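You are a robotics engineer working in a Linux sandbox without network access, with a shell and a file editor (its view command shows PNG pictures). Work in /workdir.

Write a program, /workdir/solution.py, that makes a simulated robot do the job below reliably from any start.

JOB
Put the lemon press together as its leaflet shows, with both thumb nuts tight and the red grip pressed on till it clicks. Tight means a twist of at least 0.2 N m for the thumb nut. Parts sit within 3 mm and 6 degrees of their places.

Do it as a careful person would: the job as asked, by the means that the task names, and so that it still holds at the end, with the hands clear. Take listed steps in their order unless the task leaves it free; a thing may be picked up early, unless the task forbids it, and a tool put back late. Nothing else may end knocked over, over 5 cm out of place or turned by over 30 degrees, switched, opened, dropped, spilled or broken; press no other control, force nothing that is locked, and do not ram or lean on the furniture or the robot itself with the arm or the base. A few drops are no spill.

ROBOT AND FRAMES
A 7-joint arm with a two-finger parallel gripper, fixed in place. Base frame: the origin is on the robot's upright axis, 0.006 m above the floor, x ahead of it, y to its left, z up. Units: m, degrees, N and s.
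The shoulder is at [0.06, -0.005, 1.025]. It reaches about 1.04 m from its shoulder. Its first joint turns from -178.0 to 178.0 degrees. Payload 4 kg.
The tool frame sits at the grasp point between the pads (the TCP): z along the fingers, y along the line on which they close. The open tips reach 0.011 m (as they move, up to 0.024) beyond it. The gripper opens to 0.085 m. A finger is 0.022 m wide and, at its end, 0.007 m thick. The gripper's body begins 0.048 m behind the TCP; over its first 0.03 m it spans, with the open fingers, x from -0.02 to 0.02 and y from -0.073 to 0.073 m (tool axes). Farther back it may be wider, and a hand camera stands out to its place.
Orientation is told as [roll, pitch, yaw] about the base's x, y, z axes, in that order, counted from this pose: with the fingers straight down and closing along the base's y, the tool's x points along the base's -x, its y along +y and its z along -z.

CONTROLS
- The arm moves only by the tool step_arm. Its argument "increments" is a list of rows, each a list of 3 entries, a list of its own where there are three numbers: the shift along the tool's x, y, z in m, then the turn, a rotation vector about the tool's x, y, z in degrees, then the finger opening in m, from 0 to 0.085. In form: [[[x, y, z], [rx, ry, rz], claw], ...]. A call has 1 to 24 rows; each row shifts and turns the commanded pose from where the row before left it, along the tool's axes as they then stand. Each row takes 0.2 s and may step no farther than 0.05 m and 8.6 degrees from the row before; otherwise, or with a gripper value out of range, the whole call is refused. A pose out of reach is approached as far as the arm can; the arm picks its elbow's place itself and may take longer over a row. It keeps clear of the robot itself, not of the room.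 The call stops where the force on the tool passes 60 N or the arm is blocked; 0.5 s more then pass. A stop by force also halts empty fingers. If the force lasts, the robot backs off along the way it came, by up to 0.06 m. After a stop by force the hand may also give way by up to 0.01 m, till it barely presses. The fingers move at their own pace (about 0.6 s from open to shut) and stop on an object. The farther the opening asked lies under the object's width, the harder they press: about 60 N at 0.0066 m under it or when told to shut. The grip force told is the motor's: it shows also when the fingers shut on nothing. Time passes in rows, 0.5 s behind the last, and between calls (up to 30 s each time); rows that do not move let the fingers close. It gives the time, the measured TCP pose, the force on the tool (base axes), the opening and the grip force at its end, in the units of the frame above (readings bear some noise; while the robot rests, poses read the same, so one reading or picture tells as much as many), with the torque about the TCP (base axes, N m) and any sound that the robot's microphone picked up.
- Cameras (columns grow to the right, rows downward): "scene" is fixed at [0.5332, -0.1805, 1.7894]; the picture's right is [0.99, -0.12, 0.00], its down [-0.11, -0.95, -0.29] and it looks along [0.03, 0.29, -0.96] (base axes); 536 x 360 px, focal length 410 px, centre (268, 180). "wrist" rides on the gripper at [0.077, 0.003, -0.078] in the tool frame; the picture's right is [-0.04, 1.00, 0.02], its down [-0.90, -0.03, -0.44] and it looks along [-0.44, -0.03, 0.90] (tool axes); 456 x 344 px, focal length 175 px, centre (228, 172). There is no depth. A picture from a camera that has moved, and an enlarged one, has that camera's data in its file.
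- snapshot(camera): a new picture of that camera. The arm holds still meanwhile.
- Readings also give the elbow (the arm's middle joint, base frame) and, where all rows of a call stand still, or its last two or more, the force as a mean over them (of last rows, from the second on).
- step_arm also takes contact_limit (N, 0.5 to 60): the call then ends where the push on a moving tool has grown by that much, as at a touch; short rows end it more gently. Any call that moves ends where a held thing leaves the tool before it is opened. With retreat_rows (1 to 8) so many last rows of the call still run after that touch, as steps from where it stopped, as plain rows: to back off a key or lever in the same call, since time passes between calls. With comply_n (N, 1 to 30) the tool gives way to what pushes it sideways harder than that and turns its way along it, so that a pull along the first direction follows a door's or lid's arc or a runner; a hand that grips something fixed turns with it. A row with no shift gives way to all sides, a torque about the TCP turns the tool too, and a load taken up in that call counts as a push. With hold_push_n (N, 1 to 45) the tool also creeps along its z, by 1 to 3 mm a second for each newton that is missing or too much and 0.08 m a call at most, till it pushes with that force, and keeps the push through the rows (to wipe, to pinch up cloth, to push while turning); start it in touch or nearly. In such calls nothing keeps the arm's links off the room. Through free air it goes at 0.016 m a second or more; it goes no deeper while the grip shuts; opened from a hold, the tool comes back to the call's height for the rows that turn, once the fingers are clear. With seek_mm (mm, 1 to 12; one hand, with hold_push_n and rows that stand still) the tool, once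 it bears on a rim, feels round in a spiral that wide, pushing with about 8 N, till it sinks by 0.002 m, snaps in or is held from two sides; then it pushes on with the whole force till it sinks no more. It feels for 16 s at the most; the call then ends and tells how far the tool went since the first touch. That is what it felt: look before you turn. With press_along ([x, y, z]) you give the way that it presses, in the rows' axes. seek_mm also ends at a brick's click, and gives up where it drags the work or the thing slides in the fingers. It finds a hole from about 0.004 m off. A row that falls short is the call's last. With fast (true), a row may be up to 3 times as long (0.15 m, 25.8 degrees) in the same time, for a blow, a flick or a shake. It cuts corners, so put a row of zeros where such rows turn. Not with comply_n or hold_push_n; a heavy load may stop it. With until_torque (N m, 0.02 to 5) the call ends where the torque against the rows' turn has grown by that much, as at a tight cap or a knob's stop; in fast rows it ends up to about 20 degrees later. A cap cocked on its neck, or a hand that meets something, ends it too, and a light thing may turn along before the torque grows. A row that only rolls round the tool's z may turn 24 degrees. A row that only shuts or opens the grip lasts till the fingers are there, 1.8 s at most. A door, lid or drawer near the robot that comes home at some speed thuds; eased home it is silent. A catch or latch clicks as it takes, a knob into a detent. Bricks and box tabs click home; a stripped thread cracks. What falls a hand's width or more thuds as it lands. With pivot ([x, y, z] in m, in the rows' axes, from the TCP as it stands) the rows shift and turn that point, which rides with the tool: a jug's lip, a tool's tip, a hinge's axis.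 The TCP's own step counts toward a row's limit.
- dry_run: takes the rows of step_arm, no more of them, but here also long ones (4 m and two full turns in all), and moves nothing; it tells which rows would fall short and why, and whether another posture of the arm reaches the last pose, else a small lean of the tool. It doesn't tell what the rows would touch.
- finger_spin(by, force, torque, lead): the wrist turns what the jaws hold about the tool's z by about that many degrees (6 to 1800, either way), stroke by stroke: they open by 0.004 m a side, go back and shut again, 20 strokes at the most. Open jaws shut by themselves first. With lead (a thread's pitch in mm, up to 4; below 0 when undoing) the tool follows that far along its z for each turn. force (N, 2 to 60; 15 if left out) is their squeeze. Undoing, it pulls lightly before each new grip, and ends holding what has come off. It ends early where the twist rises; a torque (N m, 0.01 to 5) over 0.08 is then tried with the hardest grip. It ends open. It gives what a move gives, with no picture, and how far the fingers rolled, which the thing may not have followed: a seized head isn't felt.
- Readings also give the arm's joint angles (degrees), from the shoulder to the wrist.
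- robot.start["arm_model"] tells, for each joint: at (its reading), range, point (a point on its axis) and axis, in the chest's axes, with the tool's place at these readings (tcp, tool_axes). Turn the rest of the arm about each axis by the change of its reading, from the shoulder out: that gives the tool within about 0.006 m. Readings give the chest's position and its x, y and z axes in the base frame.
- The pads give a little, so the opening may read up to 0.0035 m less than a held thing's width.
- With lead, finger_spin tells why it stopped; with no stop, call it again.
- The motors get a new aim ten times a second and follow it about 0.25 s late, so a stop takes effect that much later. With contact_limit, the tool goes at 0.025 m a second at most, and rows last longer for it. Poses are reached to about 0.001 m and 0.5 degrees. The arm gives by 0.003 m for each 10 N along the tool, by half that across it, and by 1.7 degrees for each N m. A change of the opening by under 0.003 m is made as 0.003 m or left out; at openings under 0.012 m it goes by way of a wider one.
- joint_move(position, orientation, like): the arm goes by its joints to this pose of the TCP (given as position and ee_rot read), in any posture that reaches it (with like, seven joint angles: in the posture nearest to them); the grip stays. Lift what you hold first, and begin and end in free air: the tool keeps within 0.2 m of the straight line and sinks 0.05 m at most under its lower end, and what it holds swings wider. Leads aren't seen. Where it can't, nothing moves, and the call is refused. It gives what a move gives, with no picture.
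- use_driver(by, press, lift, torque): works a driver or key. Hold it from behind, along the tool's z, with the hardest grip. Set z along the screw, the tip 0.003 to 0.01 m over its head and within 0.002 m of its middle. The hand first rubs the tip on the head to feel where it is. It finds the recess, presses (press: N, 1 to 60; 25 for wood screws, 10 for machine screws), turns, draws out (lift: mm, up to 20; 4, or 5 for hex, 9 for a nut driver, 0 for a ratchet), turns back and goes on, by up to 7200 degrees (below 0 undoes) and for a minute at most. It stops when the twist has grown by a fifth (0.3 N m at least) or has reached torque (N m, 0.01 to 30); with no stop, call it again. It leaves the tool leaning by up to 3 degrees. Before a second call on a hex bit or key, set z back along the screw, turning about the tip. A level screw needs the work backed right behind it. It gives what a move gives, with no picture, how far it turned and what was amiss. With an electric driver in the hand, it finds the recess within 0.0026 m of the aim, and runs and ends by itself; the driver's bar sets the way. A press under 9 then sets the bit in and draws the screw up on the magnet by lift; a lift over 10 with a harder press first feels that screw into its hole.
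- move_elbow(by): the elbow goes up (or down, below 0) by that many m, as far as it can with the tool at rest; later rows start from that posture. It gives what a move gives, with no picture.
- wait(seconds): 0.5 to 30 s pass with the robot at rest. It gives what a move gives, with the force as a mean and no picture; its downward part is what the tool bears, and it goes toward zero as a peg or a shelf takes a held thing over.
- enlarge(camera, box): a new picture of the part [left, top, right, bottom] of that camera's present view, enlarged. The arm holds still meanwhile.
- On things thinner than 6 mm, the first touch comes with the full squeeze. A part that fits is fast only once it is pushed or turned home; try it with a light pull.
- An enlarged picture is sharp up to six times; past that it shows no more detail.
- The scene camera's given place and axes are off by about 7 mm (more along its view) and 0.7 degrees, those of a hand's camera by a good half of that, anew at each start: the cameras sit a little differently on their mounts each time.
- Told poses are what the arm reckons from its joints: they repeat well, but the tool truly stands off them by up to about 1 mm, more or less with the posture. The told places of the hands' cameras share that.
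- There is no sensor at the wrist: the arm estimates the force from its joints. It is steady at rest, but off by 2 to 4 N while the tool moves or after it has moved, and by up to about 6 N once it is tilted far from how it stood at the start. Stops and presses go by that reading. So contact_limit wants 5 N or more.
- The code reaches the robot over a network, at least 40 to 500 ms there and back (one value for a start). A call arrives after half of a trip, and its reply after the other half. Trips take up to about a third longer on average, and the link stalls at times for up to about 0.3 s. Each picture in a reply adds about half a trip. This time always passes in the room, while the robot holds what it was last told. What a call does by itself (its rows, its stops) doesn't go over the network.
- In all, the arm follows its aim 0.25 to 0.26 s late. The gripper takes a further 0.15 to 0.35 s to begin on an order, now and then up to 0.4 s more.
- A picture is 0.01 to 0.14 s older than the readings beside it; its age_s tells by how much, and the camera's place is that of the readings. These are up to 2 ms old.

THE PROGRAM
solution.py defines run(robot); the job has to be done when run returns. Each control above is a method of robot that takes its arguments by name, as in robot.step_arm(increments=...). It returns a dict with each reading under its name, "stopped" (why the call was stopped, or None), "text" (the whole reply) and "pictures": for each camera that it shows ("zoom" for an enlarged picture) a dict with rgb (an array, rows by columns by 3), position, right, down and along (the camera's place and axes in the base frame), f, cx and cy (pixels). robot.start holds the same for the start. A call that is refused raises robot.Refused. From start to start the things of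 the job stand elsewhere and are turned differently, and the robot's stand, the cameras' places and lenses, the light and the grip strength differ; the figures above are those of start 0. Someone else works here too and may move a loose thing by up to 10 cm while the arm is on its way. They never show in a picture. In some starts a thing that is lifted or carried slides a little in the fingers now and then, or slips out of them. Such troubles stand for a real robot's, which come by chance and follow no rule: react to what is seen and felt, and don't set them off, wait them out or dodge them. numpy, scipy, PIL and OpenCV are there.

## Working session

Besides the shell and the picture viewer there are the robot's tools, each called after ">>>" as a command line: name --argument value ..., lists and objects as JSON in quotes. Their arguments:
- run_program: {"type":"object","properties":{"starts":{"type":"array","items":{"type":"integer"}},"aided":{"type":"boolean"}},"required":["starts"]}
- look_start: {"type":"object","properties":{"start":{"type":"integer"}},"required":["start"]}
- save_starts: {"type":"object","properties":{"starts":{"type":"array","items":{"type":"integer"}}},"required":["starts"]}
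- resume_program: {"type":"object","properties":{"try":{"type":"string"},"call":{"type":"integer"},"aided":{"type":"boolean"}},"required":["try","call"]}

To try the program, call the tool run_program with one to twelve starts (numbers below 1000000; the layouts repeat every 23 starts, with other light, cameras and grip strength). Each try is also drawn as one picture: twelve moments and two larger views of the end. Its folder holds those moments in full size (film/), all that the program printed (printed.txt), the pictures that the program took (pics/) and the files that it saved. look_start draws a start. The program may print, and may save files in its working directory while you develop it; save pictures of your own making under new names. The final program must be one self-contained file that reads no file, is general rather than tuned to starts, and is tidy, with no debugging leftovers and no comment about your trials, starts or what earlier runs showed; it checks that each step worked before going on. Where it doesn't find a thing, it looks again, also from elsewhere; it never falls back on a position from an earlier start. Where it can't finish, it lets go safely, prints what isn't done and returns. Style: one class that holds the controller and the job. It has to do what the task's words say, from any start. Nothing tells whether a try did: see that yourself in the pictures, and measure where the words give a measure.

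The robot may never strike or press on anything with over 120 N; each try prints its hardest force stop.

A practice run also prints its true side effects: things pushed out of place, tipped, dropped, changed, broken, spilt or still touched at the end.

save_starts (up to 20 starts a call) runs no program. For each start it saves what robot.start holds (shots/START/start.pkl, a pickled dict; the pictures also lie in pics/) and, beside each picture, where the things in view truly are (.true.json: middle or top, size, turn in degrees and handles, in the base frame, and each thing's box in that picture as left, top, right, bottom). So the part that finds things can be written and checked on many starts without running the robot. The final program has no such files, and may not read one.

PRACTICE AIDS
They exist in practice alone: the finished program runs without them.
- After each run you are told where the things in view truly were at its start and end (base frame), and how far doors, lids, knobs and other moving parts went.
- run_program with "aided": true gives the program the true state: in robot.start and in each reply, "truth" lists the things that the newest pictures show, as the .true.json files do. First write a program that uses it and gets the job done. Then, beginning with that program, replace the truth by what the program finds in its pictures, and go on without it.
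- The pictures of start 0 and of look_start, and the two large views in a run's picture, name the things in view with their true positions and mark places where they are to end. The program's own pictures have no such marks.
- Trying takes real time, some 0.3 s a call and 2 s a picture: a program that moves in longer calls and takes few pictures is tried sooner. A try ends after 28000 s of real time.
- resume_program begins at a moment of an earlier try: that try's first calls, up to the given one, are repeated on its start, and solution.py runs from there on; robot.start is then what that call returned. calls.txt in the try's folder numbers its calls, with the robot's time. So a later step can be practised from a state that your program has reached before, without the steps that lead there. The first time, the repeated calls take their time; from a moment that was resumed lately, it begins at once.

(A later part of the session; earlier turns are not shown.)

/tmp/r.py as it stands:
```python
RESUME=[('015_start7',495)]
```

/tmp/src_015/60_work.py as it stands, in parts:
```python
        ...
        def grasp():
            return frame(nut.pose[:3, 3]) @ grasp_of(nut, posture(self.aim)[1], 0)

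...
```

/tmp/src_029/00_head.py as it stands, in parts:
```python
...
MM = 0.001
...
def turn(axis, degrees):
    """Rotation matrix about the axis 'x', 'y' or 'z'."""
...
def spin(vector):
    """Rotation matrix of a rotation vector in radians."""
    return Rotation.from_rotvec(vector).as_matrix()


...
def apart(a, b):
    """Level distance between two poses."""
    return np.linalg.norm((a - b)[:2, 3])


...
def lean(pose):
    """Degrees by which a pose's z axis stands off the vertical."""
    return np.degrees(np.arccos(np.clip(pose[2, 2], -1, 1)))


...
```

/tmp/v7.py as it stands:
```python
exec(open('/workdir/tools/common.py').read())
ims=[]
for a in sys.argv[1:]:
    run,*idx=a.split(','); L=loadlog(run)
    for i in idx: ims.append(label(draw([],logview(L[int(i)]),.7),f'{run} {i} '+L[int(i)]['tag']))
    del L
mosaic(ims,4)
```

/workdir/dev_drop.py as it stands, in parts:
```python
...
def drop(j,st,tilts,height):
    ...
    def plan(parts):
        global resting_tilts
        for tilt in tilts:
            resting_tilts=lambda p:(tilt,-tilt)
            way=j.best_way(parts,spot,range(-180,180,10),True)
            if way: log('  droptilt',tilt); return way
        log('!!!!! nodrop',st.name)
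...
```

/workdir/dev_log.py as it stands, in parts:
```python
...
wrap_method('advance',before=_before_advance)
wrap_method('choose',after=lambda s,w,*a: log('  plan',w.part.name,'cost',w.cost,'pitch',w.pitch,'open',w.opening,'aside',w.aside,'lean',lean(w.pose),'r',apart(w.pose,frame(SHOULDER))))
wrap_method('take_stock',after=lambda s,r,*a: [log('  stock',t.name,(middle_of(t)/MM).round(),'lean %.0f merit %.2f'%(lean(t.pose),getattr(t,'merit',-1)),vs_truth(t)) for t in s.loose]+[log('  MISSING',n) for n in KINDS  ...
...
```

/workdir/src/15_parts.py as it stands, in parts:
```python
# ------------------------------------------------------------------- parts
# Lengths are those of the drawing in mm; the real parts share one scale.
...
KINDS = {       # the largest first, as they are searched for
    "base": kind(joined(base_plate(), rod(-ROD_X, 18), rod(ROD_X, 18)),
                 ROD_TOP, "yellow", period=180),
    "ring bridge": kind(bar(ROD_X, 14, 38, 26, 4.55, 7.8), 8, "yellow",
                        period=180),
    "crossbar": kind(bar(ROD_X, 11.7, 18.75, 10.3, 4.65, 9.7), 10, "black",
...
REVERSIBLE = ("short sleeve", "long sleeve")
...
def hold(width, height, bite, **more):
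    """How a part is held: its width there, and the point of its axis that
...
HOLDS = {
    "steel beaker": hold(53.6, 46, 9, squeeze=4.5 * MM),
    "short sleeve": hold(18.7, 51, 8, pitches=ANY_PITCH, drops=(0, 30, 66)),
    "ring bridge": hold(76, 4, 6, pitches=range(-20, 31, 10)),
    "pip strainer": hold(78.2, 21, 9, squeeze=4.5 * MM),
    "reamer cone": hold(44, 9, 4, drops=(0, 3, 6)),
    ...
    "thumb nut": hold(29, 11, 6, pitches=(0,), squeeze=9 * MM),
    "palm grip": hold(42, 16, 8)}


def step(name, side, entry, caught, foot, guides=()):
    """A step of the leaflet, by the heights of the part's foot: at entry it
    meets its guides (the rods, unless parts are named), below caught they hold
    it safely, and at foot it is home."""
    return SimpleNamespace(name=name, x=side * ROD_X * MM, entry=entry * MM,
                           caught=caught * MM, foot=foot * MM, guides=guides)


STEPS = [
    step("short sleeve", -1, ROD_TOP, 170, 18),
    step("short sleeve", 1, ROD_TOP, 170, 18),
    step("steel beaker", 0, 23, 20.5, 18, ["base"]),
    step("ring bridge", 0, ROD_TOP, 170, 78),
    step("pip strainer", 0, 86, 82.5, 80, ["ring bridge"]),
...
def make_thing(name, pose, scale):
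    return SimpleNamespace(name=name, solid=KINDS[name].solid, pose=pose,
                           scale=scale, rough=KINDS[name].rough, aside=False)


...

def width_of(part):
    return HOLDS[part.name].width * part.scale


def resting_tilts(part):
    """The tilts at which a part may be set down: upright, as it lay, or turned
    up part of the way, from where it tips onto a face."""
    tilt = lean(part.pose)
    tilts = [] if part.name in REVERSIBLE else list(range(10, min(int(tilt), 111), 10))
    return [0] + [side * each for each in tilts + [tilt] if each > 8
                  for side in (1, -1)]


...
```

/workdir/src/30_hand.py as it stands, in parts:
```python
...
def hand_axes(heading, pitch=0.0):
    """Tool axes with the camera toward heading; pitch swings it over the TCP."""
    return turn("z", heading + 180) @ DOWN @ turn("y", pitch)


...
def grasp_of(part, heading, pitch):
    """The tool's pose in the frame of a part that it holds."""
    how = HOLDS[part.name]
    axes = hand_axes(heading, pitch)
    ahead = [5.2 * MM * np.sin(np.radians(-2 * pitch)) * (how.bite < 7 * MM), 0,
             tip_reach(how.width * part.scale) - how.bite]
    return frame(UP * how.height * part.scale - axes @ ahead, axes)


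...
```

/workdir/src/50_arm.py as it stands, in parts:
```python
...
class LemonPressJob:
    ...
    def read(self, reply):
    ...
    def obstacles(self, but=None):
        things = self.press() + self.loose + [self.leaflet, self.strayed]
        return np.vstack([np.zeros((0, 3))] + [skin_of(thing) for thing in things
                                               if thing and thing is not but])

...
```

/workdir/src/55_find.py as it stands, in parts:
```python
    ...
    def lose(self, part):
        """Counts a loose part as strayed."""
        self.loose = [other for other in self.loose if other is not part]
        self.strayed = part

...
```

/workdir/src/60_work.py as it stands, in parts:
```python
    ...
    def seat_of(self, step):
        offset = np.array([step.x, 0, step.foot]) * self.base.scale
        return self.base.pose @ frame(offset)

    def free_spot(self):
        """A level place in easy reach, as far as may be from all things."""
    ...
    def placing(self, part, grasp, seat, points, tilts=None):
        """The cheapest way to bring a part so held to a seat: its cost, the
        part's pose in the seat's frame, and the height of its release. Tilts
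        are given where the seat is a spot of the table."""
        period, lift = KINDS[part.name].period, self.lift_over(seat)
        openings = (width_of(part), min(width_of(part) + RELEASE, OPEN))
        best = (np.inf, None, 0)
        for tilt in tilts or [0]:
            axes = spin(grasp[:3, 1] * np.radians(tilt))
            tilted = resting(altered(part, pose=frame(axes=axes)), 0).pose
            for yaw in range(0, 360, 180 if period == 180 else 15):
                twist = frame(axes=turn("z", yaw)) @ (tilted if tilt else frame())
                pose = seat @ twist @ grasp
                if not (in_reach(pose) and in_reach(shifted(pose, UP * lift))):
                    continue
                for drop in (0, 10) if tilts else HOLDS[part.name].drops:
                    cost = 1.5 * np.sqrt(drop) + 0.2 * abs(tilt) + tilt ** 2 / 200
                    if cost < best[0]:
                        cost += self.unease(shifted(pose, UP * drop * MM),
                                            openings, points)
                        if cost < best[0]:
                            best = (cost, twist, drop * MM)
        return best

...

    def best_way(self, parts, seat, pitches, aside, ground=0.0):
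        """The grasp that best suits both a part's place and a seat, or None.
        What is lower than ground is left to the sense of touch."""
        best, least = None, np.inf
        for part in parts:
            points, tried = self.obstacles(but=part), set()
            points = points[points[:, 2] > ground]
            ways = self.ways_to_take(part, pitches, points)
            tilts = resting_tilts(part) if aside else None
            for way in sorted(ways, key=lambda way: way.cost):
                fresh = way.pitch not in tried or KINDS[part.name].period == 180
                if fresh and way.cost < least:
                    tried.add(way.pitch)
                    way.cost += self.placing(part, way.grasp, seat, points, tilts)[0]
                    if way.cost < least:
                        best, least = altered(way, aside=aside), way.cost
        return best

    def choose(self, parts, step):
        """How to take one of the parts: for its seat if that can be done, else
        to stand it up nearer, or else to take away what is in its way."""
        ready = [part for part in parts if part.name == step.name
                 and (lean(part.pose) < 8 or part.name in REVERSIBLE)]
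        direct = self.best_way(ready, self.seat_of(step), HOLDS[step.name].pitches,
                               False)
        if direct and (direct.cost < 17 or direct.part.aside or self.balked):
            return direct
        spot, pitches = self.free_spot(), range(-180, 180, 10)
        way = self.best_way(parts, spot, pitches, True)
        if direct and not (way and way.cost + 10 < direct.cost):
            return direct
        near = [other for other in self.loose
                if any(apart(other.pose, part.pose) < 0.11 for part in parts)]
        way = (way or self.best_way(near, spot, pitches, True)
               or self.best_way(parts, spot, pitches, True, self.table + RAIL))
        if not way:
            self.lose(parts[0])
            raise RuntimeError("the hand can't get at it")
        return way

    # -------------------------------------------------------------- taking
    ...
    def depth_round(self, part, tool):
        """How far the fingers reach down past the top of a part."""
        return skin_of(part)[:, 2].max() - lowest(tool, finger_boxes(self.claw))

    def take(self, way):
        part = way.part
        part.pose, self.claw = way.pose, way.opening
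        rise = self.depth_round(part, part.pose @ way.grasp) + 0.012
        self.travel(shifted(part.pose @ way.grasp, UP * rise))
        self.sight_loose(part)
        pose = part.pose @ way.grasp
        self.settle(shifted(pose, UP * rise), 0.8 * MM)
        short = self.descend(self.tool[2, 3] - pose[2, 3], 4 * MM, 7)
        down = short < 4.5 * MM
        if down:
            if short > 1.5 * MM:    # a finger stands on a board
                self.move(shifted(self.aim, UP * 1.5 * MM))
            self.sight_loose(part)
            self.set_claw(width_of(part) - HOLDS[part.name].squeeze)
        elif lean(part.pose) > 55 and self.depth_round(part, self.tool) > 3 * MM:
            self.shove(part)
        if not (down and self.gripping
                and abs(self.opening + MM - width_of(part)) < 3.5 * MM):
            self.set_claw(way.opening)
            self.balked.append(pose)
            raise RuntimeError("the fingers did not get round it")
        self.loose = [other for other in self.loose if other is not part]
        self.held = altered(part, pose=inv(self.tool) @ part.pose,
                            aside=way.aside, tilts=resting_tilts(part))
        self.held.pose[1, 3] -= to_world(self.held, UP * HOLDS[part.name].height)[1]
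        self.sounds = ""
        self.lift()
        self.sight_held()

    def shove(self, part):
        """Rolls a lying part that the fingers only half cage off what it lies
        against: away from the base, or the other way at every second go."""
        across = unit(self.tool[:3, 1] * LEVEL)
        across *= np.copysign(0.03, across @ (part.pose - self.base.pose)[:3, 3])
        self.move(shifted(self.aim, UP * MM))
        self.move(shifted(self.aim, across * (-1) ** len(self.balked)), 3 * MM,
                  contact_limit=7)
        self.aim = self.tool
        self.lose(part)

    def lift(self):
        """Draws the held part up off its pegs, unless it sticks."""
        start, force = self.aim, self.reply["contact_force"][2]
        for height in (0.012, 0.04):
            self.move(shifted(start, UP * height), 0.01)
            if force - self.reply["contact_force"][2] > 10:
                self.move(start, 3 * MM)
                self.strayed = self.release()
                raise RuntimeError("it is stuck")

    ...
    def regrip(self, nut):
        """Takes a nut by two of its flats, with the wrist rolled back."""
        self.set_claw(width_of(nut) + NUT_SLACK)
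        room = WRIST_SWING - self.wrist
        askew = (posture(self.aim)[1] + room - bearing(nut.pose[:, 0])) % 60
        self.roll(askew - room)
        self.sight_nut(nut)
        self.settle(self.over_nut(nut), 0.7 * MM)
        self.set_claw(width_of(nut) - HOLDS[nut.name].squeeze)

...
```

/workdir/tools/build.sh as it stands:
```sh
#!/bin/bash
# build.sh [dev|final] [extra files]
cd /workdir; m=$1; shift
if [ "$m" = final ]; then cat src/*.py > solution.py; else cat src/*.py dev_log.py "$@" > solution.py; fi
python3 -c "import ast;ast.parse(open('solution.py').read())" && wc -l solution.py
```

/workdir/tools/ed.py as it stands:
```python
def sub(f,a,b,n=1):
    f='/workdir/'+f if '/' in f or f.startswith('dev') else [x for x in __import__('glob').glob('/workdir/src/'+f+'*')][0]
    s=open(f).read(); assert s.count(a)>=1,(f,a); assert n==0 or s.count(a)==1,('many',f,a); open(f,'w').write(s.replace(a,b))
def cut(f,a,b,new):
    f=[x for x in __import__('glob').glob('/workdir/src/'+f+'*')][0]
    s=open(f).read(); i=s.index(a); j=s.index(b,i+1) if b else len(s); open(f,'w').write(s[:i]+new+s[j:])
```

>>> run_program --starts '[92,94,97,98,99,100,101,103]' --aided true

```text
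start 92: the program ran to its end; ended at 769 s after 705 calls; force stops 0; side effects: none; picture: runs/031_start92/film.png
truly, at the start (base frame, m): lemon press base middle [0.612, 0.175, 0.827], turned 93.0 degrees; steel beaker middle [0.684, -0.071, 0.77], turned -67.0 degrees; short sleeve middle [0.206, 0.314, 0.763], turned 92.0 degrees; short sleeve middle [0.499, 0.335, 0.763], turned 41.0 degrees; ring bridge middle [0.277, 0.37, 0.757], turned 26.0 degrees; pip strainer middle [0.764, -0.189, 0.757], turned 22.0 degrees; reamer cone middle [0.764, -0.03, 0.763], turned 10.0 degrees; domed plunger middle [0.857, 0.009, 0.803], turned -60.0 degrees; long sleeve middle [0.397, 0.311, 0.785], turned 164.0 degrees; long sleeve middle [0.466, 0.361, 0.785], turned -30.0 degrees; crossbar middle [0.253, 0.448, 0.758], turned -145.0 degrees; guide bush middle [0.909, 0.091, 0.743], turned 138.0 degrees; thumb nut middle [0.486, 0.555, 0.742], turned -22.0 degrees; thumb nut middle [0.489, 0.426, 0.753], turned 97.0 degrees; palm grip middle [0.842, -0.163, 0.759], turned -77.0 degrees; peg board middle [0.354, 0.405, 0.747], turned -55.0 degrees
truly, at the end (base frame, m): lemon press base middle [0.612, 0.175, 0.827], turned 93.0 degrees; steel beaker middle [0.612, 0.176, 0.777], turned -109.0 degrees; short sleeve middle [0.615, 0.108, 0.781], turned -125.0 degrees; ring bridge middle [0.611, 0.175, 0.814], turned -87.0 degrees; pip strainer middle [0.612, 0.175, 0.824], turned 10.0 degrees; reamer cone middle [0.613, 0.176, 0.84], turned 73.0 degrees; domed plunger middle [0.998, 0.05, 0.755], turned 179.0 degrees; long sleeve middle [0.4, 0.311, 0.785], turned 164.0 degrees; long sleeve middle [0.468, 0.361, 0.785], turned -30.0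 degrees; crossbar middle [0.255, 0.447, 0.758], turned -145.0 degrees; guide bush middle [0.91, 0.092, 0.743], turned 139.0 degrees; thumb nut middle [0.486, 0.555, 0.742], turned -22.0 degrees; thumb nut middle [0.491, 0.426, 0.753], turned 97.0 degrees; palm grip middle [0.842, -0.163, 0.759], turned -77.0 degrees
domed plunger: it slipped out of the fingers
domed plunger: the hand can't get at it
domed plunger: the hand can't get at it
domed plunger: the hand can't get at it
domed plunger: the hand can't get at it
domed plunger: the hand can't get at it
domed plunger: the hand can't get at it
domed plunger: the hand can't get at it
domed plunger: the hand can't get at it
domed plunger: the hand can't get at it
domed plunger: the hand can't get at it
domed plunger: the hand can't get at it
domed plunger: the hand can't get at it
domed plunger: the hand can't get at it
domed plunger: the hand can't get at it
domed plunger: the hand can't get at it
domed plunger: the hand can't get at it
Stopped, as the domed plunger could not be fitted. Not done: domed plunger, long sleeve, long sleeve, crossbar, guide bush, thumb nut, thumb nut, palm grip

start 94: the program ran to its end; ended at 1274 s after 1105 calls; force stops 0; side effects: none; picture: runs/031_start94/film.png
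truly, at the start (base frame, m): lemon press base middle [0.586, 0.111, 0.829], turned -106.0 degrees; steel beaker middle [0.651, -0.085, 0.774], turned 61.0 degrees; short sleeve middle [0.282, 0.279, 0.777], turned -57.0 degrees; short sleeve middle [0.487, 0.31, 0.766], turned -131.0 degrees; ring bridge middle [0.292, 0.377, 0.76], turned -162.0 degrees; pip strainer middle [0.694, -0.174, 0.761], turned 131.0 degrees; reamer cone middle [0.781, -0.085, 0.767], turned 139.0 degrees; domed plunger middle [0.837, 0.01, 0.807], turned -163.0 degrees; long sleeve middle [0.387, 0.321, 0.788], turned -33.0 degrees; long sleeve middle [0.438, 0.374, 0.788], turned -136.0 degrees; crossbar middle [0.26, 0.436, 0.761], turned 23.0 degrees; guide bush middle [0.418, 0.537, 0.758], turned -127.0 degrees; thumb nut middle [0.722, 0.064, 0.757], turned -147.0 degrees; thumb nut middle [0.554, 0.441, 0.744], turned 112.0 degrees; palm grip middle [0.925, -0.147, 0.751], turned 81.0 degrees; peg board middle [0.357, 0.387, 0.75], turned -52.0 degrees
truly, at the end (base frame, m): lemon press base middle [0.584, 0.112, 0.829], turned -106.0 degrees; ring bridge middle [0.584, 0.112, 0.816], turned 74.0 degrees; pip strainer middle [0.584, 0.112, 0.825], turned 129.0 degrees; domed plunger middle [0.584, 0.112, 0.881], turned -89.0 degrees; long sleeve middle [0.566, 0.049, 0.859], turned -155.0 degrees; crossbar middle [0.584, 0.112, 0.903], turned -106.0 degrees; guide bush middle [0.584, 0.112, 0.908], turned -68.0 degrees; thumb nut middle [0.566, 0.049, 0.916], turned -107.0 degrees; thumb nut middle [0.602, 0.175, 0.916], turned 105.0 degrees; palm grip middle [0.584, 0.112, 0.944], turned 66.0 degrees
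The lemon press is assembled.

start 97: the program ran to its end; ended at 1231 s after 1007 calls; force stops 0; side effects: none; picture: runs/031_start97/film.png
truly, at the start (base frame, m): lemon press base middle [0.46, -0.157, 0.821], turned -18.0 degrees; steel beaker middle [0.343, -0.348, 0.767], turned 45.0 degrees; short sleeve middle [0.317, 0.097, 0.771], turned -41.0 degrees; short sleeve middle [0.388, 0.006, 0.739], turned 4.0 degrees; ring bridge middle [0.404, 0.165, 0.754], turned 168.0 degrees; pip strainer middle [0.344, -0.439, 0.754], turned -132.0 degrees; reamer cone middle [0.454, -0.379, 0.761], turned -163.0 degrees; domed plunger middle [0.578, -0.337, 0.799], turned -136.0 degrees; long sleeve middle [0.435, 0.062, 0.781], turned -90.0 degrees; long sleeve middle [0.504, 0.09, 0.781], turned 95.0 degrees; crossbar middle [0.41, 0.266, 0.754], turned 0.0 degrees; guide bush middle [0.648, -0.46, 0.74], turned -39.0 degrees; thumb nut middle [0.575, 0.069, 0.75], turned 48.0 degrees; thumb nut middle [0.61, 0.157, 0.75], turned 81.0 degrees; palm grip middle [0.465, -0.513, 0.757], turned -50.0 degrees; peg board middle [0.458, 0.164, 0.744], turned -92.0 degrees
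truly, at the end (base frame, m): lemon press base middle [0.46, -0.157, 0.821], turned -18.0 degrees; ring bridge middle [0.461, -0.156, 0.808], turned 162.0 degrees; pip strainer middle [0.461, -0.157, 0.818], turned -120.0 degrees; domed plunger middle [0.462, -0.157, 0.872], turned -124.0 degrees; long sleeve middle [0.399, -0.137, 0.851], turned -152.0 degrees; long sleeve middle [0.522, -0.177, 0.851], turned 93.0 degrees; crossbar middle [0.461, -0.157, 0.894], turned -18.0 degrees; guide bush middle [0.461, -0.157, 0.899], turned -13.0 degrees; thumb nut middle [0.399, -0.137, 0.906], turned 109.0 degrees; thumb nut middle [0.521, -0.177, 0.906], turned 116.0 degrees; palm grip middle [0.462, -0.157, 0.934], turned -88.0 degrees
The lemon press is assembled.

start 98: the program ran to its end; ended at 1423 s after 1241 calls; force stops 0; side effects: none; picture: runs/031_start98/film.png
truly, at the start (base frame, m): lemon press base middle [0.659, 0.137, 0.833], turned -170.0 degrees; steel beaker middle [0.664, -0.17, 0.776], turned -175.0 degrees; short sleeve middle [0.402, 0.49, 0.769], turned 69.0 degrees; short sleeve middle [0.461, 0.244, 0.781], turned 23.0 degrees; ring bridge middle [0.359, 0.287, 0.763], turned 41.0 degrees; pip strainer middle [0.75, -0.297, 0.763], turned 134.0 degrees; reamer cone middle [0.753, -0.096, 0.769], turned -88.0 degrees; domed plunger middle [0.951, -0.05, 0.799], turned 129.0 degrees; long sleeve middle [0.415, 0.197, 0.792], turned 112.0 degrees; long sleeve middle [0.502, 0.294, 0.792], turned -79.0 degrees; crossbar middle [0.304, 0.367, 0.764], turned -164.0 degrees; guide bush middle [0.889, 0.002, 0.749], turned -5.0 degrees; thumb nut middle [0.47, 0.412, 0.759], turned -81.0 degrees; thumb nut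 middle [0.558, 0.462, 0.747], turned 42.0 degrees; palm grip middle [0.801, -0.127, 0.766], turned -34.0 degrees; draining board middle [0.784, -0.165, 0.745], turned -49.0 degrees
truly, at the end (base frame, m): lemon press base middle [0.659, 0.137, 0.833], turned -170.0 degrees; steel beaker middle [0.66, 0.138, 0.783], turned 60.0 degrees; short sleeve middle [0.593, 0.126, 0.787], turned 63.0 degrees; short sleeve middle [0.725, 0.149, 0.787], turned 18.0 degrees; ring bridge middle [0.659, 0.138, 0.82], turned 10.0 degrees; pip strainer middle [0.658, 0.138, 0.83], turned -139.0 degrees; domed plunger middle [0.659, 0.139, 0.887], turned -130.0 degrees; long sleeve middle [0.594, 0.126, 0.864], turned -43.0 degrees; long sleeve middle [0.725, 0.149, 0.864], turned -24.0 degrees; crossbar middle [0.66, 0.138, 0.909], turned -170.0 degrees; guide bush middle [0.66, 0.138, 0.914], turned -40.0 degrees; thumb nut middle [0.593, 0.126, 0.922], turned 56.0 degrees; thumb nut middle [0.725, 0.149, 0.922], turned -165.0 degrees; palm grip middle [0.659, 0.139, 0.951], turned -99.0 degrees
reamer cone: it is not where it was seen
The lemon press is assembled.

start 99: the program ran to its end; ended at 1242 s after 1034 calls; force stops 0; side effects: none; picture: runs/031_start99/film.png
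truly, at the start (base frame, m): lemon press base middle [0.487, -0.158, 0.833], turned -48.0 degrees; steel beaker middle [0.419, -0.466, 0.781], turned -26.0 degrees; short sleeve middle [0.469, 0.018, 0.784], turned 90.0 degrees; short sleeve middle [0.294, 0.027, 0.773], turned -32.0 degrees; ring bridge middle [0.406, 0.095, 0.767], turned -178.0 degrees; pip strainer middle [0.379, -0.568, 0.768], turned 12.0 degrees; reamer cone middle [0.558, -0.498, 0.775], turned 159.0 degrees; domed plunger middle [0.646, -0.557, 0.813], turned 16.0 degrees; long sleeve middle [0.387, 0.001, 0.794], turned 145.0 degrees; long sleeve middle [0.532, -0.006, 0.794], turned -52.0 degrees; crossbar middle [0.403, 0.164, 0.768], turned -178.0 degrees; guide bush middle [0.649, -0.456, 0.767], turned 146.0 degrees; thumb nut middle [0.598, 0.064, 0.763], turned 131.0 degrees; thumb nut middle [0.595, 0.127, 0.763], turned -177.0 degrees; palm grip middle [0.452, -0.565, 0.771], turned -10.0 degrees; peg board middle [0.462, 0.079, 0.758], turned -88.0 degrees
truly, at the end (base frame, m): lemon press base middle [0.488, -0.157, 0.833], turned -49.0 degrees; short sleeve middle [0.446, -0.11, 0.789], turned -108.0 degrees; short sleeve middle [0.529, -0.205, 0.789], turned 140.0 degrees; ring bridge middle [0.488, -0.157, 0.821], turned 131.0 degrees; pip strainer middle [0.489, -0.158, 0.83], turned 173.0 degrees; domed plunger middle [0.488, -0.158, 0.883], turned -18.0 degrees; long sleeve middle [0.446, -0.11, 0.862], turned 140.0 degrees; long sleeve middle [0.53, -0.204, 0.862], turned -116.0 degrees; crossbar middle [0.488, -0.158, 0.905], turned 131.0 degrees; thumb nut middle [0.446, -0.11, 0.917], turned -10.0 degrees; thumb nut middle [0.529, -0.205, 0.917], turned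 140.0 degrees; palm grip middle [0.488, -0.158, 0.944], turned -119.0 degrees
The lemon press is assembled.

start 100: the program ran to its end; ended at 1399 s after 1037 calls; force stops 0; side effects: none; picture: runs/031_start100/film.png
truly, at the start (base frame, m): lemon press base middle [0.546, 0.296, 0.84], turned 34.0 degrees; steel beaker middle [0.635, 0.004, 0.784], turned -51.0 degrees; short sleeve middle [0.246, 0.256, 0.776], turned -40.0 degrees; short sleeve middle [0.204, 0.303, 0.787], turned 143.0 degrees; ring bridge middle [0.236, 0.435, 0.77], turned -149.0 degrees; pip strainer middle [0.687, -0.168, 0.77], turned 154.0 degrees; reamer cone middle [0.666, 0.064, 0.777], turned -150.0 degrees; domed plunger middle [0.842, 0.035, 0.817], turned -51.0 degrees; long sleeve middle [0.309, 0.362, 0.798], turned 24.0 degrees; long sleeve middle [0.368, 0.369, 0.798], turned 0.0 degrees; crossbar middle [0.168, 0.49, 0.771], turned -159.0 degrees; guide bush middle [0.762, 0.161, 0.756], turned 22.0 degrees; thumb nut middle [0.471, 0.521, 0.754], turned -40.0 degrees; thumb nut middle [0.44, 0.575, 0.754], turned 99.0 degrees; palm grip middle [0.747, -0.099, 0.773], turned 112.0 degrees; peg board middle [0.289, 0.441, 0.76], turned -60.0 degrees
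truly, at the end (base frame, m): lemon press base middle [0.545, 0.295, 0.84], turned 34.0 degrees; steel beaker middle [0.546, 0.295, 0.789], turned 28.0 degrees; short sleeve middle [0.49, 0.258, 0.793], turned 177.0 degrees; ring bridge middle [0.546, 0.296, 0.826], turned -146.0 degrees; pip strainer middle [0.547, 0.296, 0.836], turned 128.0 degrees; domed plunger middle [0.547, 0.295, 0.892], turned -2.0 degrees; long sleeve middle [0.491, 0.259, 0.87], turned 87.0 degrees; long sleeve middle [0.601, 0.331, 0.87], turned -56.0 degrees; crossbar middle [0.546, 0.295, 0.915], turned -146.0 degrees; guide bush middle [0.547, 0.295, 0.92], turned -35.0 degrees; thumb nut middle [0.49, 0.258, 0.928], turned -55.0 degrees; thumb nut middle [0.601, 0.332, 0.928], turned -102.0 degrees; palm grip middle [0.547, 0.295, 0.956], turned 70.0 degrees
The lemon press is assembled.

start 101: the program ran to its end; ended at 1798 s after 1629 calls; force stops 0; side effects: none; picture: runs/031_start101/film.png
truly, at the start (base frame, m): lemon press base middle [0.588, -0.118, 0.821], turned -87.0 degrees; steel beaker middle [0.385, -0.414, 0.768], turned 54.0 degrees; short sleeve middle [0.498, -0.022, 0.76], turned 39.0 degrees; short sleeve middle [0.536, 0.05, 0.771], turned -70.0 degrees; ring bridge middle [0.412, 0.128, 0.755], turned -1.0 degrees; pip strainer middle [0.599, -0.627, 0.755], turned 0.0 degrees; reamer cone middle [0.513, -0.577, 0.761], turned -162.0 degrees; domed plunger middle [0.66, -0.523, 0.799], turned 86.0 degrees; long sleeve middle [0.353, 0.058, 0.782], turned 30.0 degrees; long sleeve middle [0.471, 0.05, 0.782], turned 144.0 degrees; crossbar middle [0.399, 0.199, 0.756], turned -162.0 degrees; guide bush middle [0.597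, -0.384, 0.753], turned 118.0 degrees; thumb nut middle [0.65, 0.144, 0.74], turned 124.0 degrees; thumb nut middle [0.658, 0.073, 0.74], turned -12.0 degrees; palm grip middle [0.38, -0.567, 0.758], turned -25.0 degrees; peg board middle [0.463, 0.117, 0.746], turned -84.0 degrees
truly, at the end (base frame, m): lemon press base middle [0.588, -0.118, 0.821], turned -87.0 degrees; steel beaker middle [0.589, -0.117, 0.773], turned 60.0 degrees; short sleeve middle [0.584, -0.056, 0.777], turned -96.0 degrees; short sleeve middle [0.592, -0.181, 0.777], turned 83.0 degrees; ring bridge middle [0.589, -0.118, 0.808], turned -87.0 degrees; pip strainer middle [0.59, -0.117, 0.818], turned 98.0 degrees; domed plunger middle [0.588, -0.117, 0.871], turned -150.0 degrees; long sleeve middle [0.592, -0.181, 0.85], turned -132.0 degrees; long sleeve middle [0.585, -0.055, 0.85], turned -32.0 degrees; crossbar middle [0.589, -0.117, 0.892], turned 93.0 degrees; guide bush middle [0.589, -0.117, 0.897], turned -134.0 degrees; thumb nut middle [0.585, -0.055, 0.904], turned 30.0 degrees; thumb nut middle [0.592, -0.181, 0.904], turned 108.0 degrees; palm grip middle [0.588, -0.117, 0.931], turned -14.0 degrees
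steel beaker: it slipped out of the fingers
pip strainer: it slipped out of the fingers
palm grip: it slipped out of the fingers
The lemon press is assembled.

start 103: the program ran to its end; ended at 1442 s after 1151 calls; force stops 0; side effects: none; picture: runs/031_start103/film.png
truly, at the start (base frame, m): lemon press base middle [0.528, -0.118, 0.838], turned -147.0 degrees; steel beaker middle [0.424, -0.433, 0.785], turned -32.0 degrees; short sleeve middle [0.476, 0.05, 0.789], turned -67.0 degrees; short sleeve middle [0.431, 0.018, 0.789], turned -179.0 degrees; ring bridge middle [0.377, 0.139, 0.772], turned -23.0 degrees; pip strainer middle [0.425, -0.547, 0.772], turned 33.0 degrees; reamer cone middle [0.514, -0.606, 0.779], turned -15.0 degrees; domed plunger middle [0.604, -0.411, 0.817], turned -148.0 degrees; long sleeve middle [0.427, 0.046, 0.799], turned -31.0 degrees; long sleeve middle [0.363, 0.016, 0.799], turned 108.0 degrees; crossbar middle [0.378, 0.208, 0.773], turned -1.0 degrees; guide bush middle [0.717, -0.46, 0.759], turned 28.0 degrees; thumb nut middle [0.629, 0.198, 0.757], turned 82.0 degrees; thumb nut middle [0.644, 0.119, 0.757], turned 111.0 degrees; palm grip middle [0.492, -0.433, 0.775], turned 125.0 degrees; draining board middle [0.516, -0.476, 0.755], turned -89.0 degrees
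truly, at the end (base frame, m): lemon press base middle [0.528, -0.118, 0.838], turned -147.0 degrees; ring bridge middle [0.528, -0.118, 0.826], turned -148.0 degrees; pip strainer middle [0.528, -0.118, 0.835], turned 21.0 degrees; domed plunger middle [0.528, -0.118, 0.889], turned 19.0 degrees; long sleeve middle [0.475, -0.152, 0.868], turned -115.0 degrees; crossbar middle [0.528, -0.118, 0.91], turned 33.0 degrees; guide bush middle [0.528, -0.118, 0.915], turned 78.0 degrees; thumb nut middle [0.475, -0.152, 0.923], turned 42.0 degrees; thumb nut middle [0.581, -0.084, 0.923], turned 172.0 degrees; palm grip middle [0.528, -0.118, 0.95], turned -147.0 degrees
The lemon press is assembled.
```

```bash
cd /workdir; cp -r src /tmp/src_031; sed -n '/===== domed/,/get at it/p' runs/031_start92/log.txt | grep -v 'travel<look' | cut -c1-210; for s in 92 94 97 98 99 100 101 103; do tail -1 runs/031_start$s/log.txt; done
```

```text
===== domed plunger cpu 39
  plan domed plunger cost 2.468 pitch 20 open 0.028 aside False lean 0.0 r 0.797
#289 t376 travel<inspect n15 [853.3  49.  922.5] e[-0.  -0.8 -0. ] 0.2 F[2 0 0] o28.0 g0 [  2  63 -10  27  11  70  -7] 
#291 t378 travel<inspect n4 [853.4 -30.4 922. ] e[ 0.1 -0.2 -0.6] 0.1 F[ 0  1 -1] o28.0 g0 [ -5  63 -11  28  10  69   0] 
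  plan domed plunger cost 2.233 pitch 20 open 0.028 aside False lean 0.0 r 0.798
#293 t380 travel<take n5 [853.7   9.4 902.2] e[-0.   0.1  0.5] 0.1 F[0 0 0] o28.0 g0 [ -2  63 -10  31  10  66  -4] 
  sight_loose.fit domed plunger p135 d=[-0.2  0.2  0. ] r=[0. 0. 0.] lean 0 sup 0.60 weak 0.49 ev 114 vs truth [0.3 0.5 1.6] tilt 0
#295 t381 settle<take n1 [853.7   9.3 902.1] e[ 0.1 -0.1  0.3] 0.1 F[0 0 0] o28.0 g0 
#296 t384 descend<take n15 [853.9   9.6 841.9] e[0.3 0.2 0.1] 0.1 F[1 0 0] o28.0 g0 
  sight_loose.fit domed plunger p136 d=[-0.  -0.3 -0. ] r=[0. 0. 0.] lean 0 sup 0.58 weak 0.50 ev 99 vs truth [0.3 0.2 1.5] tilt 0
#298 t386 set_claw<take n1 [853.8   9.5 841.9] e[0.2 0.1 0.1] 0.4 F[ 1 -1  0] o11.5 g36 
#299 t387 lift<take n2 [853.7   9.7 853.5] e[ 0.1  0.3 -0.3] 0.4 F[ 0  0 -3] o11.5 g37 
#300 t388 lift<take n3 [853.4   9.5 882. ] e[-0.2  0.1  0.2] 0.4 F[ 1  1 -2] o11.5 g37 
  sight_held.fit domed plunger p137 d=[ 0.1 -0.2  0.2] r=[ 0.1 -0.1  0. ] lean 0 sup 0.55 weak 0.46 ev 86 vs truth [0.1 0.6 1.5] tilt 0
  sight_held.best_fit domed plunger p137 d=[-0.  -0.2  0.5] r=[ 0.1 -0.   0. ] lean 0 sup 0.55 weak 0.46 ev 86 vs truth [0.  0.6 1.1] tilt 0
#302 t390 travel<sight_seat n19 [821.2  26.2 931.2] e[ 160.4  -89.1 -114.8] 78.1 F[ 2  1 -1] o4.5 g0 [ -4  59 -16  34  12  70  10] {'stopped': 'stopped in row 4: the held thing left the tool; the commanded pose
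!!!!! domed plunger RuntimeError('it slipped out of the fingers')
#303 t392 rise<carry_out n5 [ 819.9   26.7 1013.9] e[-0.3  0.5 -0.3] 0.1 F[-1  1  0] o4.5 g0 
  finds domed plunger p143 least 0.15 cpu 41
  finds domed plunger p149 least 0.4 cpu 43 lean 108 merit 0.41 vs truth [0.2 1.6 0.3] tilt 108
!!!!! domed plunger RuntimeError("the hand can't get at it")
real 808.633 cpu 96.988
real 2735.841 cpu 89.381
real 2475.018 cpu 82.078
real 3154.663 cpu 98.746
real 2406.955 cpu 83.338
real 2897.639 cpu 83.739
real 3494.755 cpu 133.491
real 3046.311 cpu 92.037
```

```bash
cd /workdir && python3 /tmp/v7.py 031_92,137,140,143,146
```

```text
(no output)
```

View /workdir/pics/m.png

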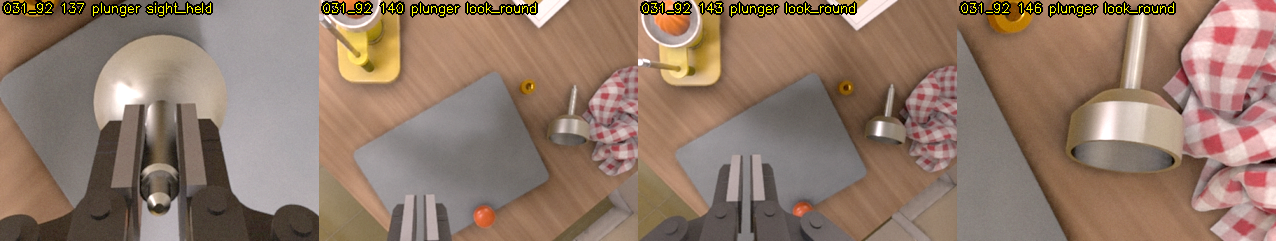

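```bash
cd /workdir && cat > /tmp/e.py <<'EOF'
exec(open('/workdir/tools/ed.py').read())
cut('60','    def shove','    def lift(self)','')
sub('60','''        elif lean(part.pose) > 55 and self.depth_round(part, self.tool) > 3 * MM:
            self.shove(part)
''','')
sub('60','''    def best_way(self, parts, seat, pitches, aside, ground=0.0):
        """The grasp that best suits both a part's place and a seat, or None.
        What is lower than ground is left to the sense of touch."""
        best, least = None, np.inf
        for part in parts:
            points, tried = self.obstacles(but=part), set()
            points = points[points[:, 2] > ground]
''','''    def best_way(self, parts, seat, aside):
        """The grasp that best suits both a part's place and a seat, or None."""
        best, least = None, np.inf
        for part in parts:
            points, tried = self.obstacles(but=part), set()
            pitches = (range(-180, 180, 10) if aside and not part.endwise
                       else hold_of(part).pitches)
''')
cut('60','    def choose','    # ------','''    def choose(self, parts, step):
        """How to take one of the parts: for its seat if that can be done, else
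        to put it down nearer, or else to take away what is in its way."""
        ready = [part for part in parts if part.name == step.name and not part.endwise
                 and (lean(part.pose) < 8 or part.name in REVERSIBLE)]
        direct = self.best_way(ready, self.seat_of(step), False)
        if direct and (direct.cost < 17 or direct.part.aside or self.balked):
            return direct
        spot = self.free_spot()
        way = self.best_way(parts, spot, True)
        if direct and not (way and way.cost + 10 < direct.cost):
            return direct
        near = [other for other in self.loose
                if any(apart(other.pose, part.pose) < 0.11 for part in parts)]
        way = (way or self.best_way(map(change_hold, parts), spot, True)
               or self.best_way(near, spot, True))
        if not way:
            self.lose(parts[0])
            raise RuntimeError("the hand can't get at it")
        return way

''')
sub('60','''            axes = spin(grasp[:3, 1] * np.radians(tilt))''','''            axes = spin(grasp[:3, 0 if part.endwise else 1] * np.radians(tilt))''')
sub('60','HOLDS[part.name]','hold_of(part)',0)
sub('60','HOLDS[nut.name]','hold_of(nut)',0)
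sub('60','''            self.balked.append(pose)
            raise''','''            self.balked.append(pose)
            change_hold(part)
            raise''')
sub('30','''    how = HOLDS[part.name]
    axes = hand_axes(heading, pitch)
''','''    how = hold_of(part)
    axes = (turn("z", heading + 90) @ turn("x", 90) @ hand_axes(pitch)
            if part.endwise else hand_axes(heading, pitch))
''')
sub('15','''    "palm grip": hold(42, 16, 8)}
''','''    "palm grip": hold(42, 16, 8)}
ENDWISE_HOLDS = {       # for moving a part that lies on its side
    name: hold(length, length / 2, bite, pitches=(0, 180))
    for name, length, bite in [
        ("steel beaker", 51, -12), ("short sleeve", 60, 0), ("reamer cone", 37, 5),
        ("domed plunger", 44, -10), ("long sleeve", 82, 0), ("guide bush", 20, 1),
        ("thumb nut", 16, 1), ("palm grip", 30, 5)]}
''')
sub('15','''scale=scale, rough=KINDS[name].rough, aside=False)''','''scale=scale, rough=KINDS[name].rough, aside=False,
                           endwise=False)''')
sub('15','''def width_of(part):
    return HOLDS[part.name].width * part.scale
''','''def hold_of(part):
    return (ENDWISE_HOLDS if part.endwise else HOLDS)[part.name]


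def change_hold(part):
    """Has a lying part be taken the other way from now on."""
    part.endwise = (not part.endwise and part.name in ENDWISE_HOLDS
                    and abs(lean(part.pose) - 90) < 30)
    return part


def width_of(part):
    return hold_of(part).width * part.scale
''')
sub('15','''    tilt = lean(part.pose)
''','''    tilt = lean(part.pose)
    if part.endwise:
        return [tilt, -tilt]
''')
sub('dev_log.py',"'aside',w.aside,","'aside',w.aside,'ENDWISE'*w.part.endwise,")
sub('dev_drop.py',"spot,range(-180,180,10),True","spot,True")
EOF
python3 /tmp/e.py; cat tools/t_turn.py; python3 -c "
import pickle;print(list(pickle.load(open('runs/031_start92/states.pkl','rb'))))"
```

```text
exec(open('/workdir/tools/common.py').read())
import time
S=pickle.load(open('/workdir/runs/024_start47/states.pkl','rb')); s=S[min(S)]; T=lambda k:[make_thing(*t) for t in s[k]]
for name,tilt in [('thumb nut',180),('thumb nut',90),('guide bush',180),('guide bush',90),('guide bush',66),('palm grip',180),('palm grip',90),('palm grip',47),('reamer cone',95),('pip strainer',180),('steel beaker',87),('steel beaker',180),('domed plunger',108),('long sleeve',90),('short sleeve',90)]:
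    j=LemonPressJob.__new__(LemonPressJob); j.aim=j.tool=s['aim']; j.table=s['table']; j.spots=s['spots'].copy(); j.base,*j.seated=T('press'); j.loose=[t for t in T('loose') if t.name!=name]; j.leaflet=j.strayed=j.held=None; j.balked=[]; j.misses=[]
    spot=j.free_spot(); p=resting(swung(make_thing(name,spot,j.base.scale),turn('z',70)@turn('y',tilt)),j.table); j.loose.append(p); t0=time.time()
    try: w=j.choose([p],next(x for x in STEPS if x.name==name))
    except RuntimeError as e: print(name,tilt,e); continue
    c,tw,d=j.placing(w.part,w.grasp,j.free_spot(),j.obstacles(but=p),resting_tilts(p))
    print(name,tilt,'->',w.part.name,'aside',w.aside,'pitch',w.pitch,'cost %.0f'%w.cost,'slant %.0f'%(180-lean(w.pose@w.grasp)),'tilt',tw is not None and round(lean(tw)),'drop',d,'t %.1f'%(time.time()-t0),flush=True)
[68, 81, 103, 107, 120, 139, 143, 156, 174, 178, 191, 213, 217, 230, 249, 253, 266, 284, 288, 301, 303, 328, 353, 378, 403, 428, 453, 478, 503, 528, 553, 578, 603, 628, 653, 678]
```

```bash
cd /workdir && sed -i 's/j.loose.append(p); t0/j.loose.append(p); len(sys.argv)>1 and change_hold(p); t0/; s/.aside.,w.aside,/"aside",w.aside,w.part.endwise,/' tools/t_turn.py && python3 tools/t_turn.py 1; echo "RESUME=[('031_start92',303)]" > /tmp/r.py; cat >> /tmp/r.py <<'EOF'
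del STEPS[7:]
EOF
tools/build.sh dev /tmp/r.py
```

```text
thumb nut 180 -> thumb nut aside True False pitch -130 cost 77 slant 50 tilt 100 drop 0.0 t 0.7
thumb nut 90 -> thumb nut aside True True pitch 0 cost 59 slant 0 tilt 90 drop 0.0 t 0.1
guide bush 180 -> guide bush aside True False pitch 150 cost 77 slant 30 tilt 100 drop 0.0 t 0.6
guide bush 90 -> guide bush aside True True pitch 0 cost 59 slant 0 tilt 90 drop 0.0 t 0.1
guide bush 66 -> guide bush aside True True pitch 0 cost 45 slant 24 tilt 66 drop 0.0 t 0.1
palm grip 180 -> palm grip aside True False pitch 150 cost 73 slant 30 tilt 90 drop 0.0 t 0.7
palm grip 90 -> palm grip aside True True pitch 0 cost 59 slant 0 tilt 90 drop 0.0 t 0.1
palm grip 47 -> palm grip aside True False pitch 30 cost 2 slant 17 tilt 0 drop 0.0 t 0.5
reamer cone 95 -> reamer cone aside True True pitch 0 cost 67 slant 5 tilt 95 drop 0.0 t 0.1
pip strainer 180 -> pip strainer aside True False pitch -180 cost 105 slant 0 tilt 110 drop 0.01 t 0.1
steel beaker 87 -> steel beaker aside True True pitch 0 cost 57 slant 3 tilt 87 drop 0.0 t 0.1
steel beaker 180 -> steel beaker aside True False pitch 170 cost 96 slant 10 tilt 110 drop 0.01 t 0.3
domed plunger 108 -> domed plunger aside True True pitch 0 cost 88 slant 18 tilt 108 drop 0.0 t 0.1
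long sleeve 90 -> long sleeve aside True True pitch 0 cost 59 slant 0 tilt 90 drop 0.0 t 0.1
short sleeve 90 -> short sleeve aside True True pitch 0 cost 59 slant 0 tilt 90 drop 0.0 t 0.1
2323 solution.py
```

>>> resume_program --try "031_start92" --call 303 --aided true

```text
start 92: the program ran to its end; ended at 415 s after 26 calls; force stops 0; side effects: none; picture: runs/032_start92/film.png
truly, at the start (base frame, m): lemon press base middle [0.612, 0.175, 0.827], turned 93.0 degrees; steel beaker middle [0.684, -0.071, 0.77], turned -67.0 degrees; short sleeve middle [0.206, 0.314, 0.763], turned 92.0 degrees; short sleeve middle [0.499, 0.335, 0.763], turned 41.0 degrees; ring bridge middle [0.277, 0.37, 0.757], turned 26.0 degrees; pip strainer middle [0.764, -0.189, 0.757], turned 22.0 degrees; reamer cone middle [0.764, -0.03, 0.763], turned 10.0 degrees; domed plunger middle [0.857, 0.009, 0.803], turned -60.0 degrees; long sleeve middle [0.397, 0.311, 0.785], turned 164.0 degrees; long sleeve middle [0.466, 0.361, 0.785], turned -30.0 degrees; crossbar middle [0.253, 0.448, 0.758], turned -145.0 degrees; guide bush middle [0.909, 0.091, 0.743], turned 138.0 degrees; thumb nut middle [0.486, 0.555, 0.742], turned -22.0 degrees; thumb nut middle [0.489, 0.426, 0.753], turned 97.0 degrees; palm grip middle [0.842, -0.163, 0.759], turned -77.0 degrees; peg board middle [0.354, 0.405, 0.747], turned -55.0 degrees
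truly, at the end (base frame, m): lemon press base middle [0.612, 0.175, 0.827], turned 93.0 degrees; steel beaker middle [0.612, 0.176, 0.777], turned -109.0 degrees; short sleeve middle [0.615, 0.108, 0.781], turned -125.0 degrees; short sleeve middle [0.608, 0.242, 0.781], turned -92.0 degrees; ring bridge middle [0.611, 0.175, 0.814], turned -87.0 degrees; pip strainer middle [0.612, 0.175, 0.824], turned 10.0 degrees; reamer cone middle [0.613, 0.176, 0.84], turned 73.0 degrees; domed plunger middle [0.998, 0.05, 0.755], turned 179.0 degrees; long sleeve middle [0.4, 0.311, 0.785], turned 164.0 degrees; long sleeve middle [0.468, 0.361, 0.785], turned -30.0 degrees; crossbar middle [0.255, 0.447, 0.758], turned -145.0 degrees; guide bush middle [0.91, 0.092, 0.743], turned 139.0 degrees; thumb nut middle [0.486, 0.555, 0.742], turned -22.0 degrees; thumb nut middle [0.491, 0.426, 0.753], turned 97.0 degrees; palm grip middle [0.842, -0.163, 0.759], turned -77.0 degrees; draining board middle [0.781, -0.069, 0.739], turned -58.0 degrees
~~^^^^^^^^^^^
  File "solution.py", line 2294, in <lambda>
    wrap_method('choose',after=lambda s,w,*a: log('  plan',w.part.name,'cost',w.cost,'pitch',w.pitch,'open',w.opening,'aside',w.aside,'ENDWISE'*w.part.endwise,'lean',lean(w.pose),'r',apart(w.pose,frame(SHOULDER))))
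                                                                                                                                      ~~~~~~~~~^~~~~~~~~~~~~~~
TypeError: can't multiply sequence by non-int of type 'numpy.bool'
```

```bash
cd /workdir && sed -i "s/'ENDWISE'\*w.part.endwise/'ENDWISE'*bool(w.part.endwise)/" dev_log.py; tools/build.sh dev /tmp/r.py
```

```text
2323 solution.py
```

>>> resume_program --try "031_start92" --call 303 --aided true

```text
start 92: the program ran to its end; ended at 633 s after 155 calls; force stops 0; side effects: none; picture: runs/033_start92/film.png
truly, at the start (base frame, m): lemon press base middle [0.612, 0.175, 0.827], turned 93.0 degrees; steel beaker middle [0.684, -0.071, 0.77], turned -67.0 degrees; short sleeve middle [0.206, 0.314, 0.763], turned 92.0 degrees; short sleeve middle [0.499, 0.335, 0.763], turned 41.0 degrees; ring bridge middle [0.277, 0.37, 0.757], turned 26.0 degrees; pip strainer middle [0.764, -0.189, 0.757], turned 22.0 degrees; reamer cone middle [0.764, -0.03, 0.763], turned 10.0 degrees; domed plunger middle [0.857, 0.009, 0.803], turned -60.0 degrees; long sleeve middle [0.397, 0.311, 0.785], turned 164.0 degrees; long sleeve middle [0.466, 0.361, 0.785], turned -30.0 degrees; crossbar middle [0.253, 0.448, 0.758], turned -145.0 degrees; guide bush middle [0.909, 0.091, 0.743], turned 138.0 degrees; thumb nut middle [0.486, 0.555, 0.742], turned -22.0 degrees; thumb nut middle [0.489, 0.426, 0.753], turned 97.0 degrees; palm grip middle [0.842, -0.163, 0.759], turned -77.0 degrees; peg board middle [0.354, 0.405, 0.747], turned -55.0 degrees
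truly, at the end (base frame, m): lemon press base middle [0.612, 0.175, 0.827], turned 93.0 degrees; steel beaker middle [0.612, 0.176, 0.777], turned -109.0 degrees; short sleeve middle [0.615, 0.108, 0.781], turned -125.0 degrees; ring bridge middle [0.612, 0.175, 0.814], turned -87.0 degrees; pip strainer middle [0.612, 0.175, 0.823], turned 10.0 degrees; domed plunger middle [0.613, 0.175, 0.88], turned -42.0 degrees; long sleeve middle [0.4, 0.311, 0.785], turned 164.0 degrees; long sleeve middle [0.468, 0.361, 0.785], turned -30.0 degrees; crossbar middle [0.255, 0.447, 0.758], turned -145.0 degrees; guide bush middle [0.91, 0.092, 0.743], turned 139.0 degrees; thumb nut middle [0.486, 0.555, 0.742], turned -22.0 degrees; thumb nut middle [0.491, 0.426, 0.753], turned 97.0 degrees; palm grip middle [0.842, -0.163, 0.759], turned -77.0 degrees
domed plunger: it sits askew in the fingers
The lemon press is assembled.
```

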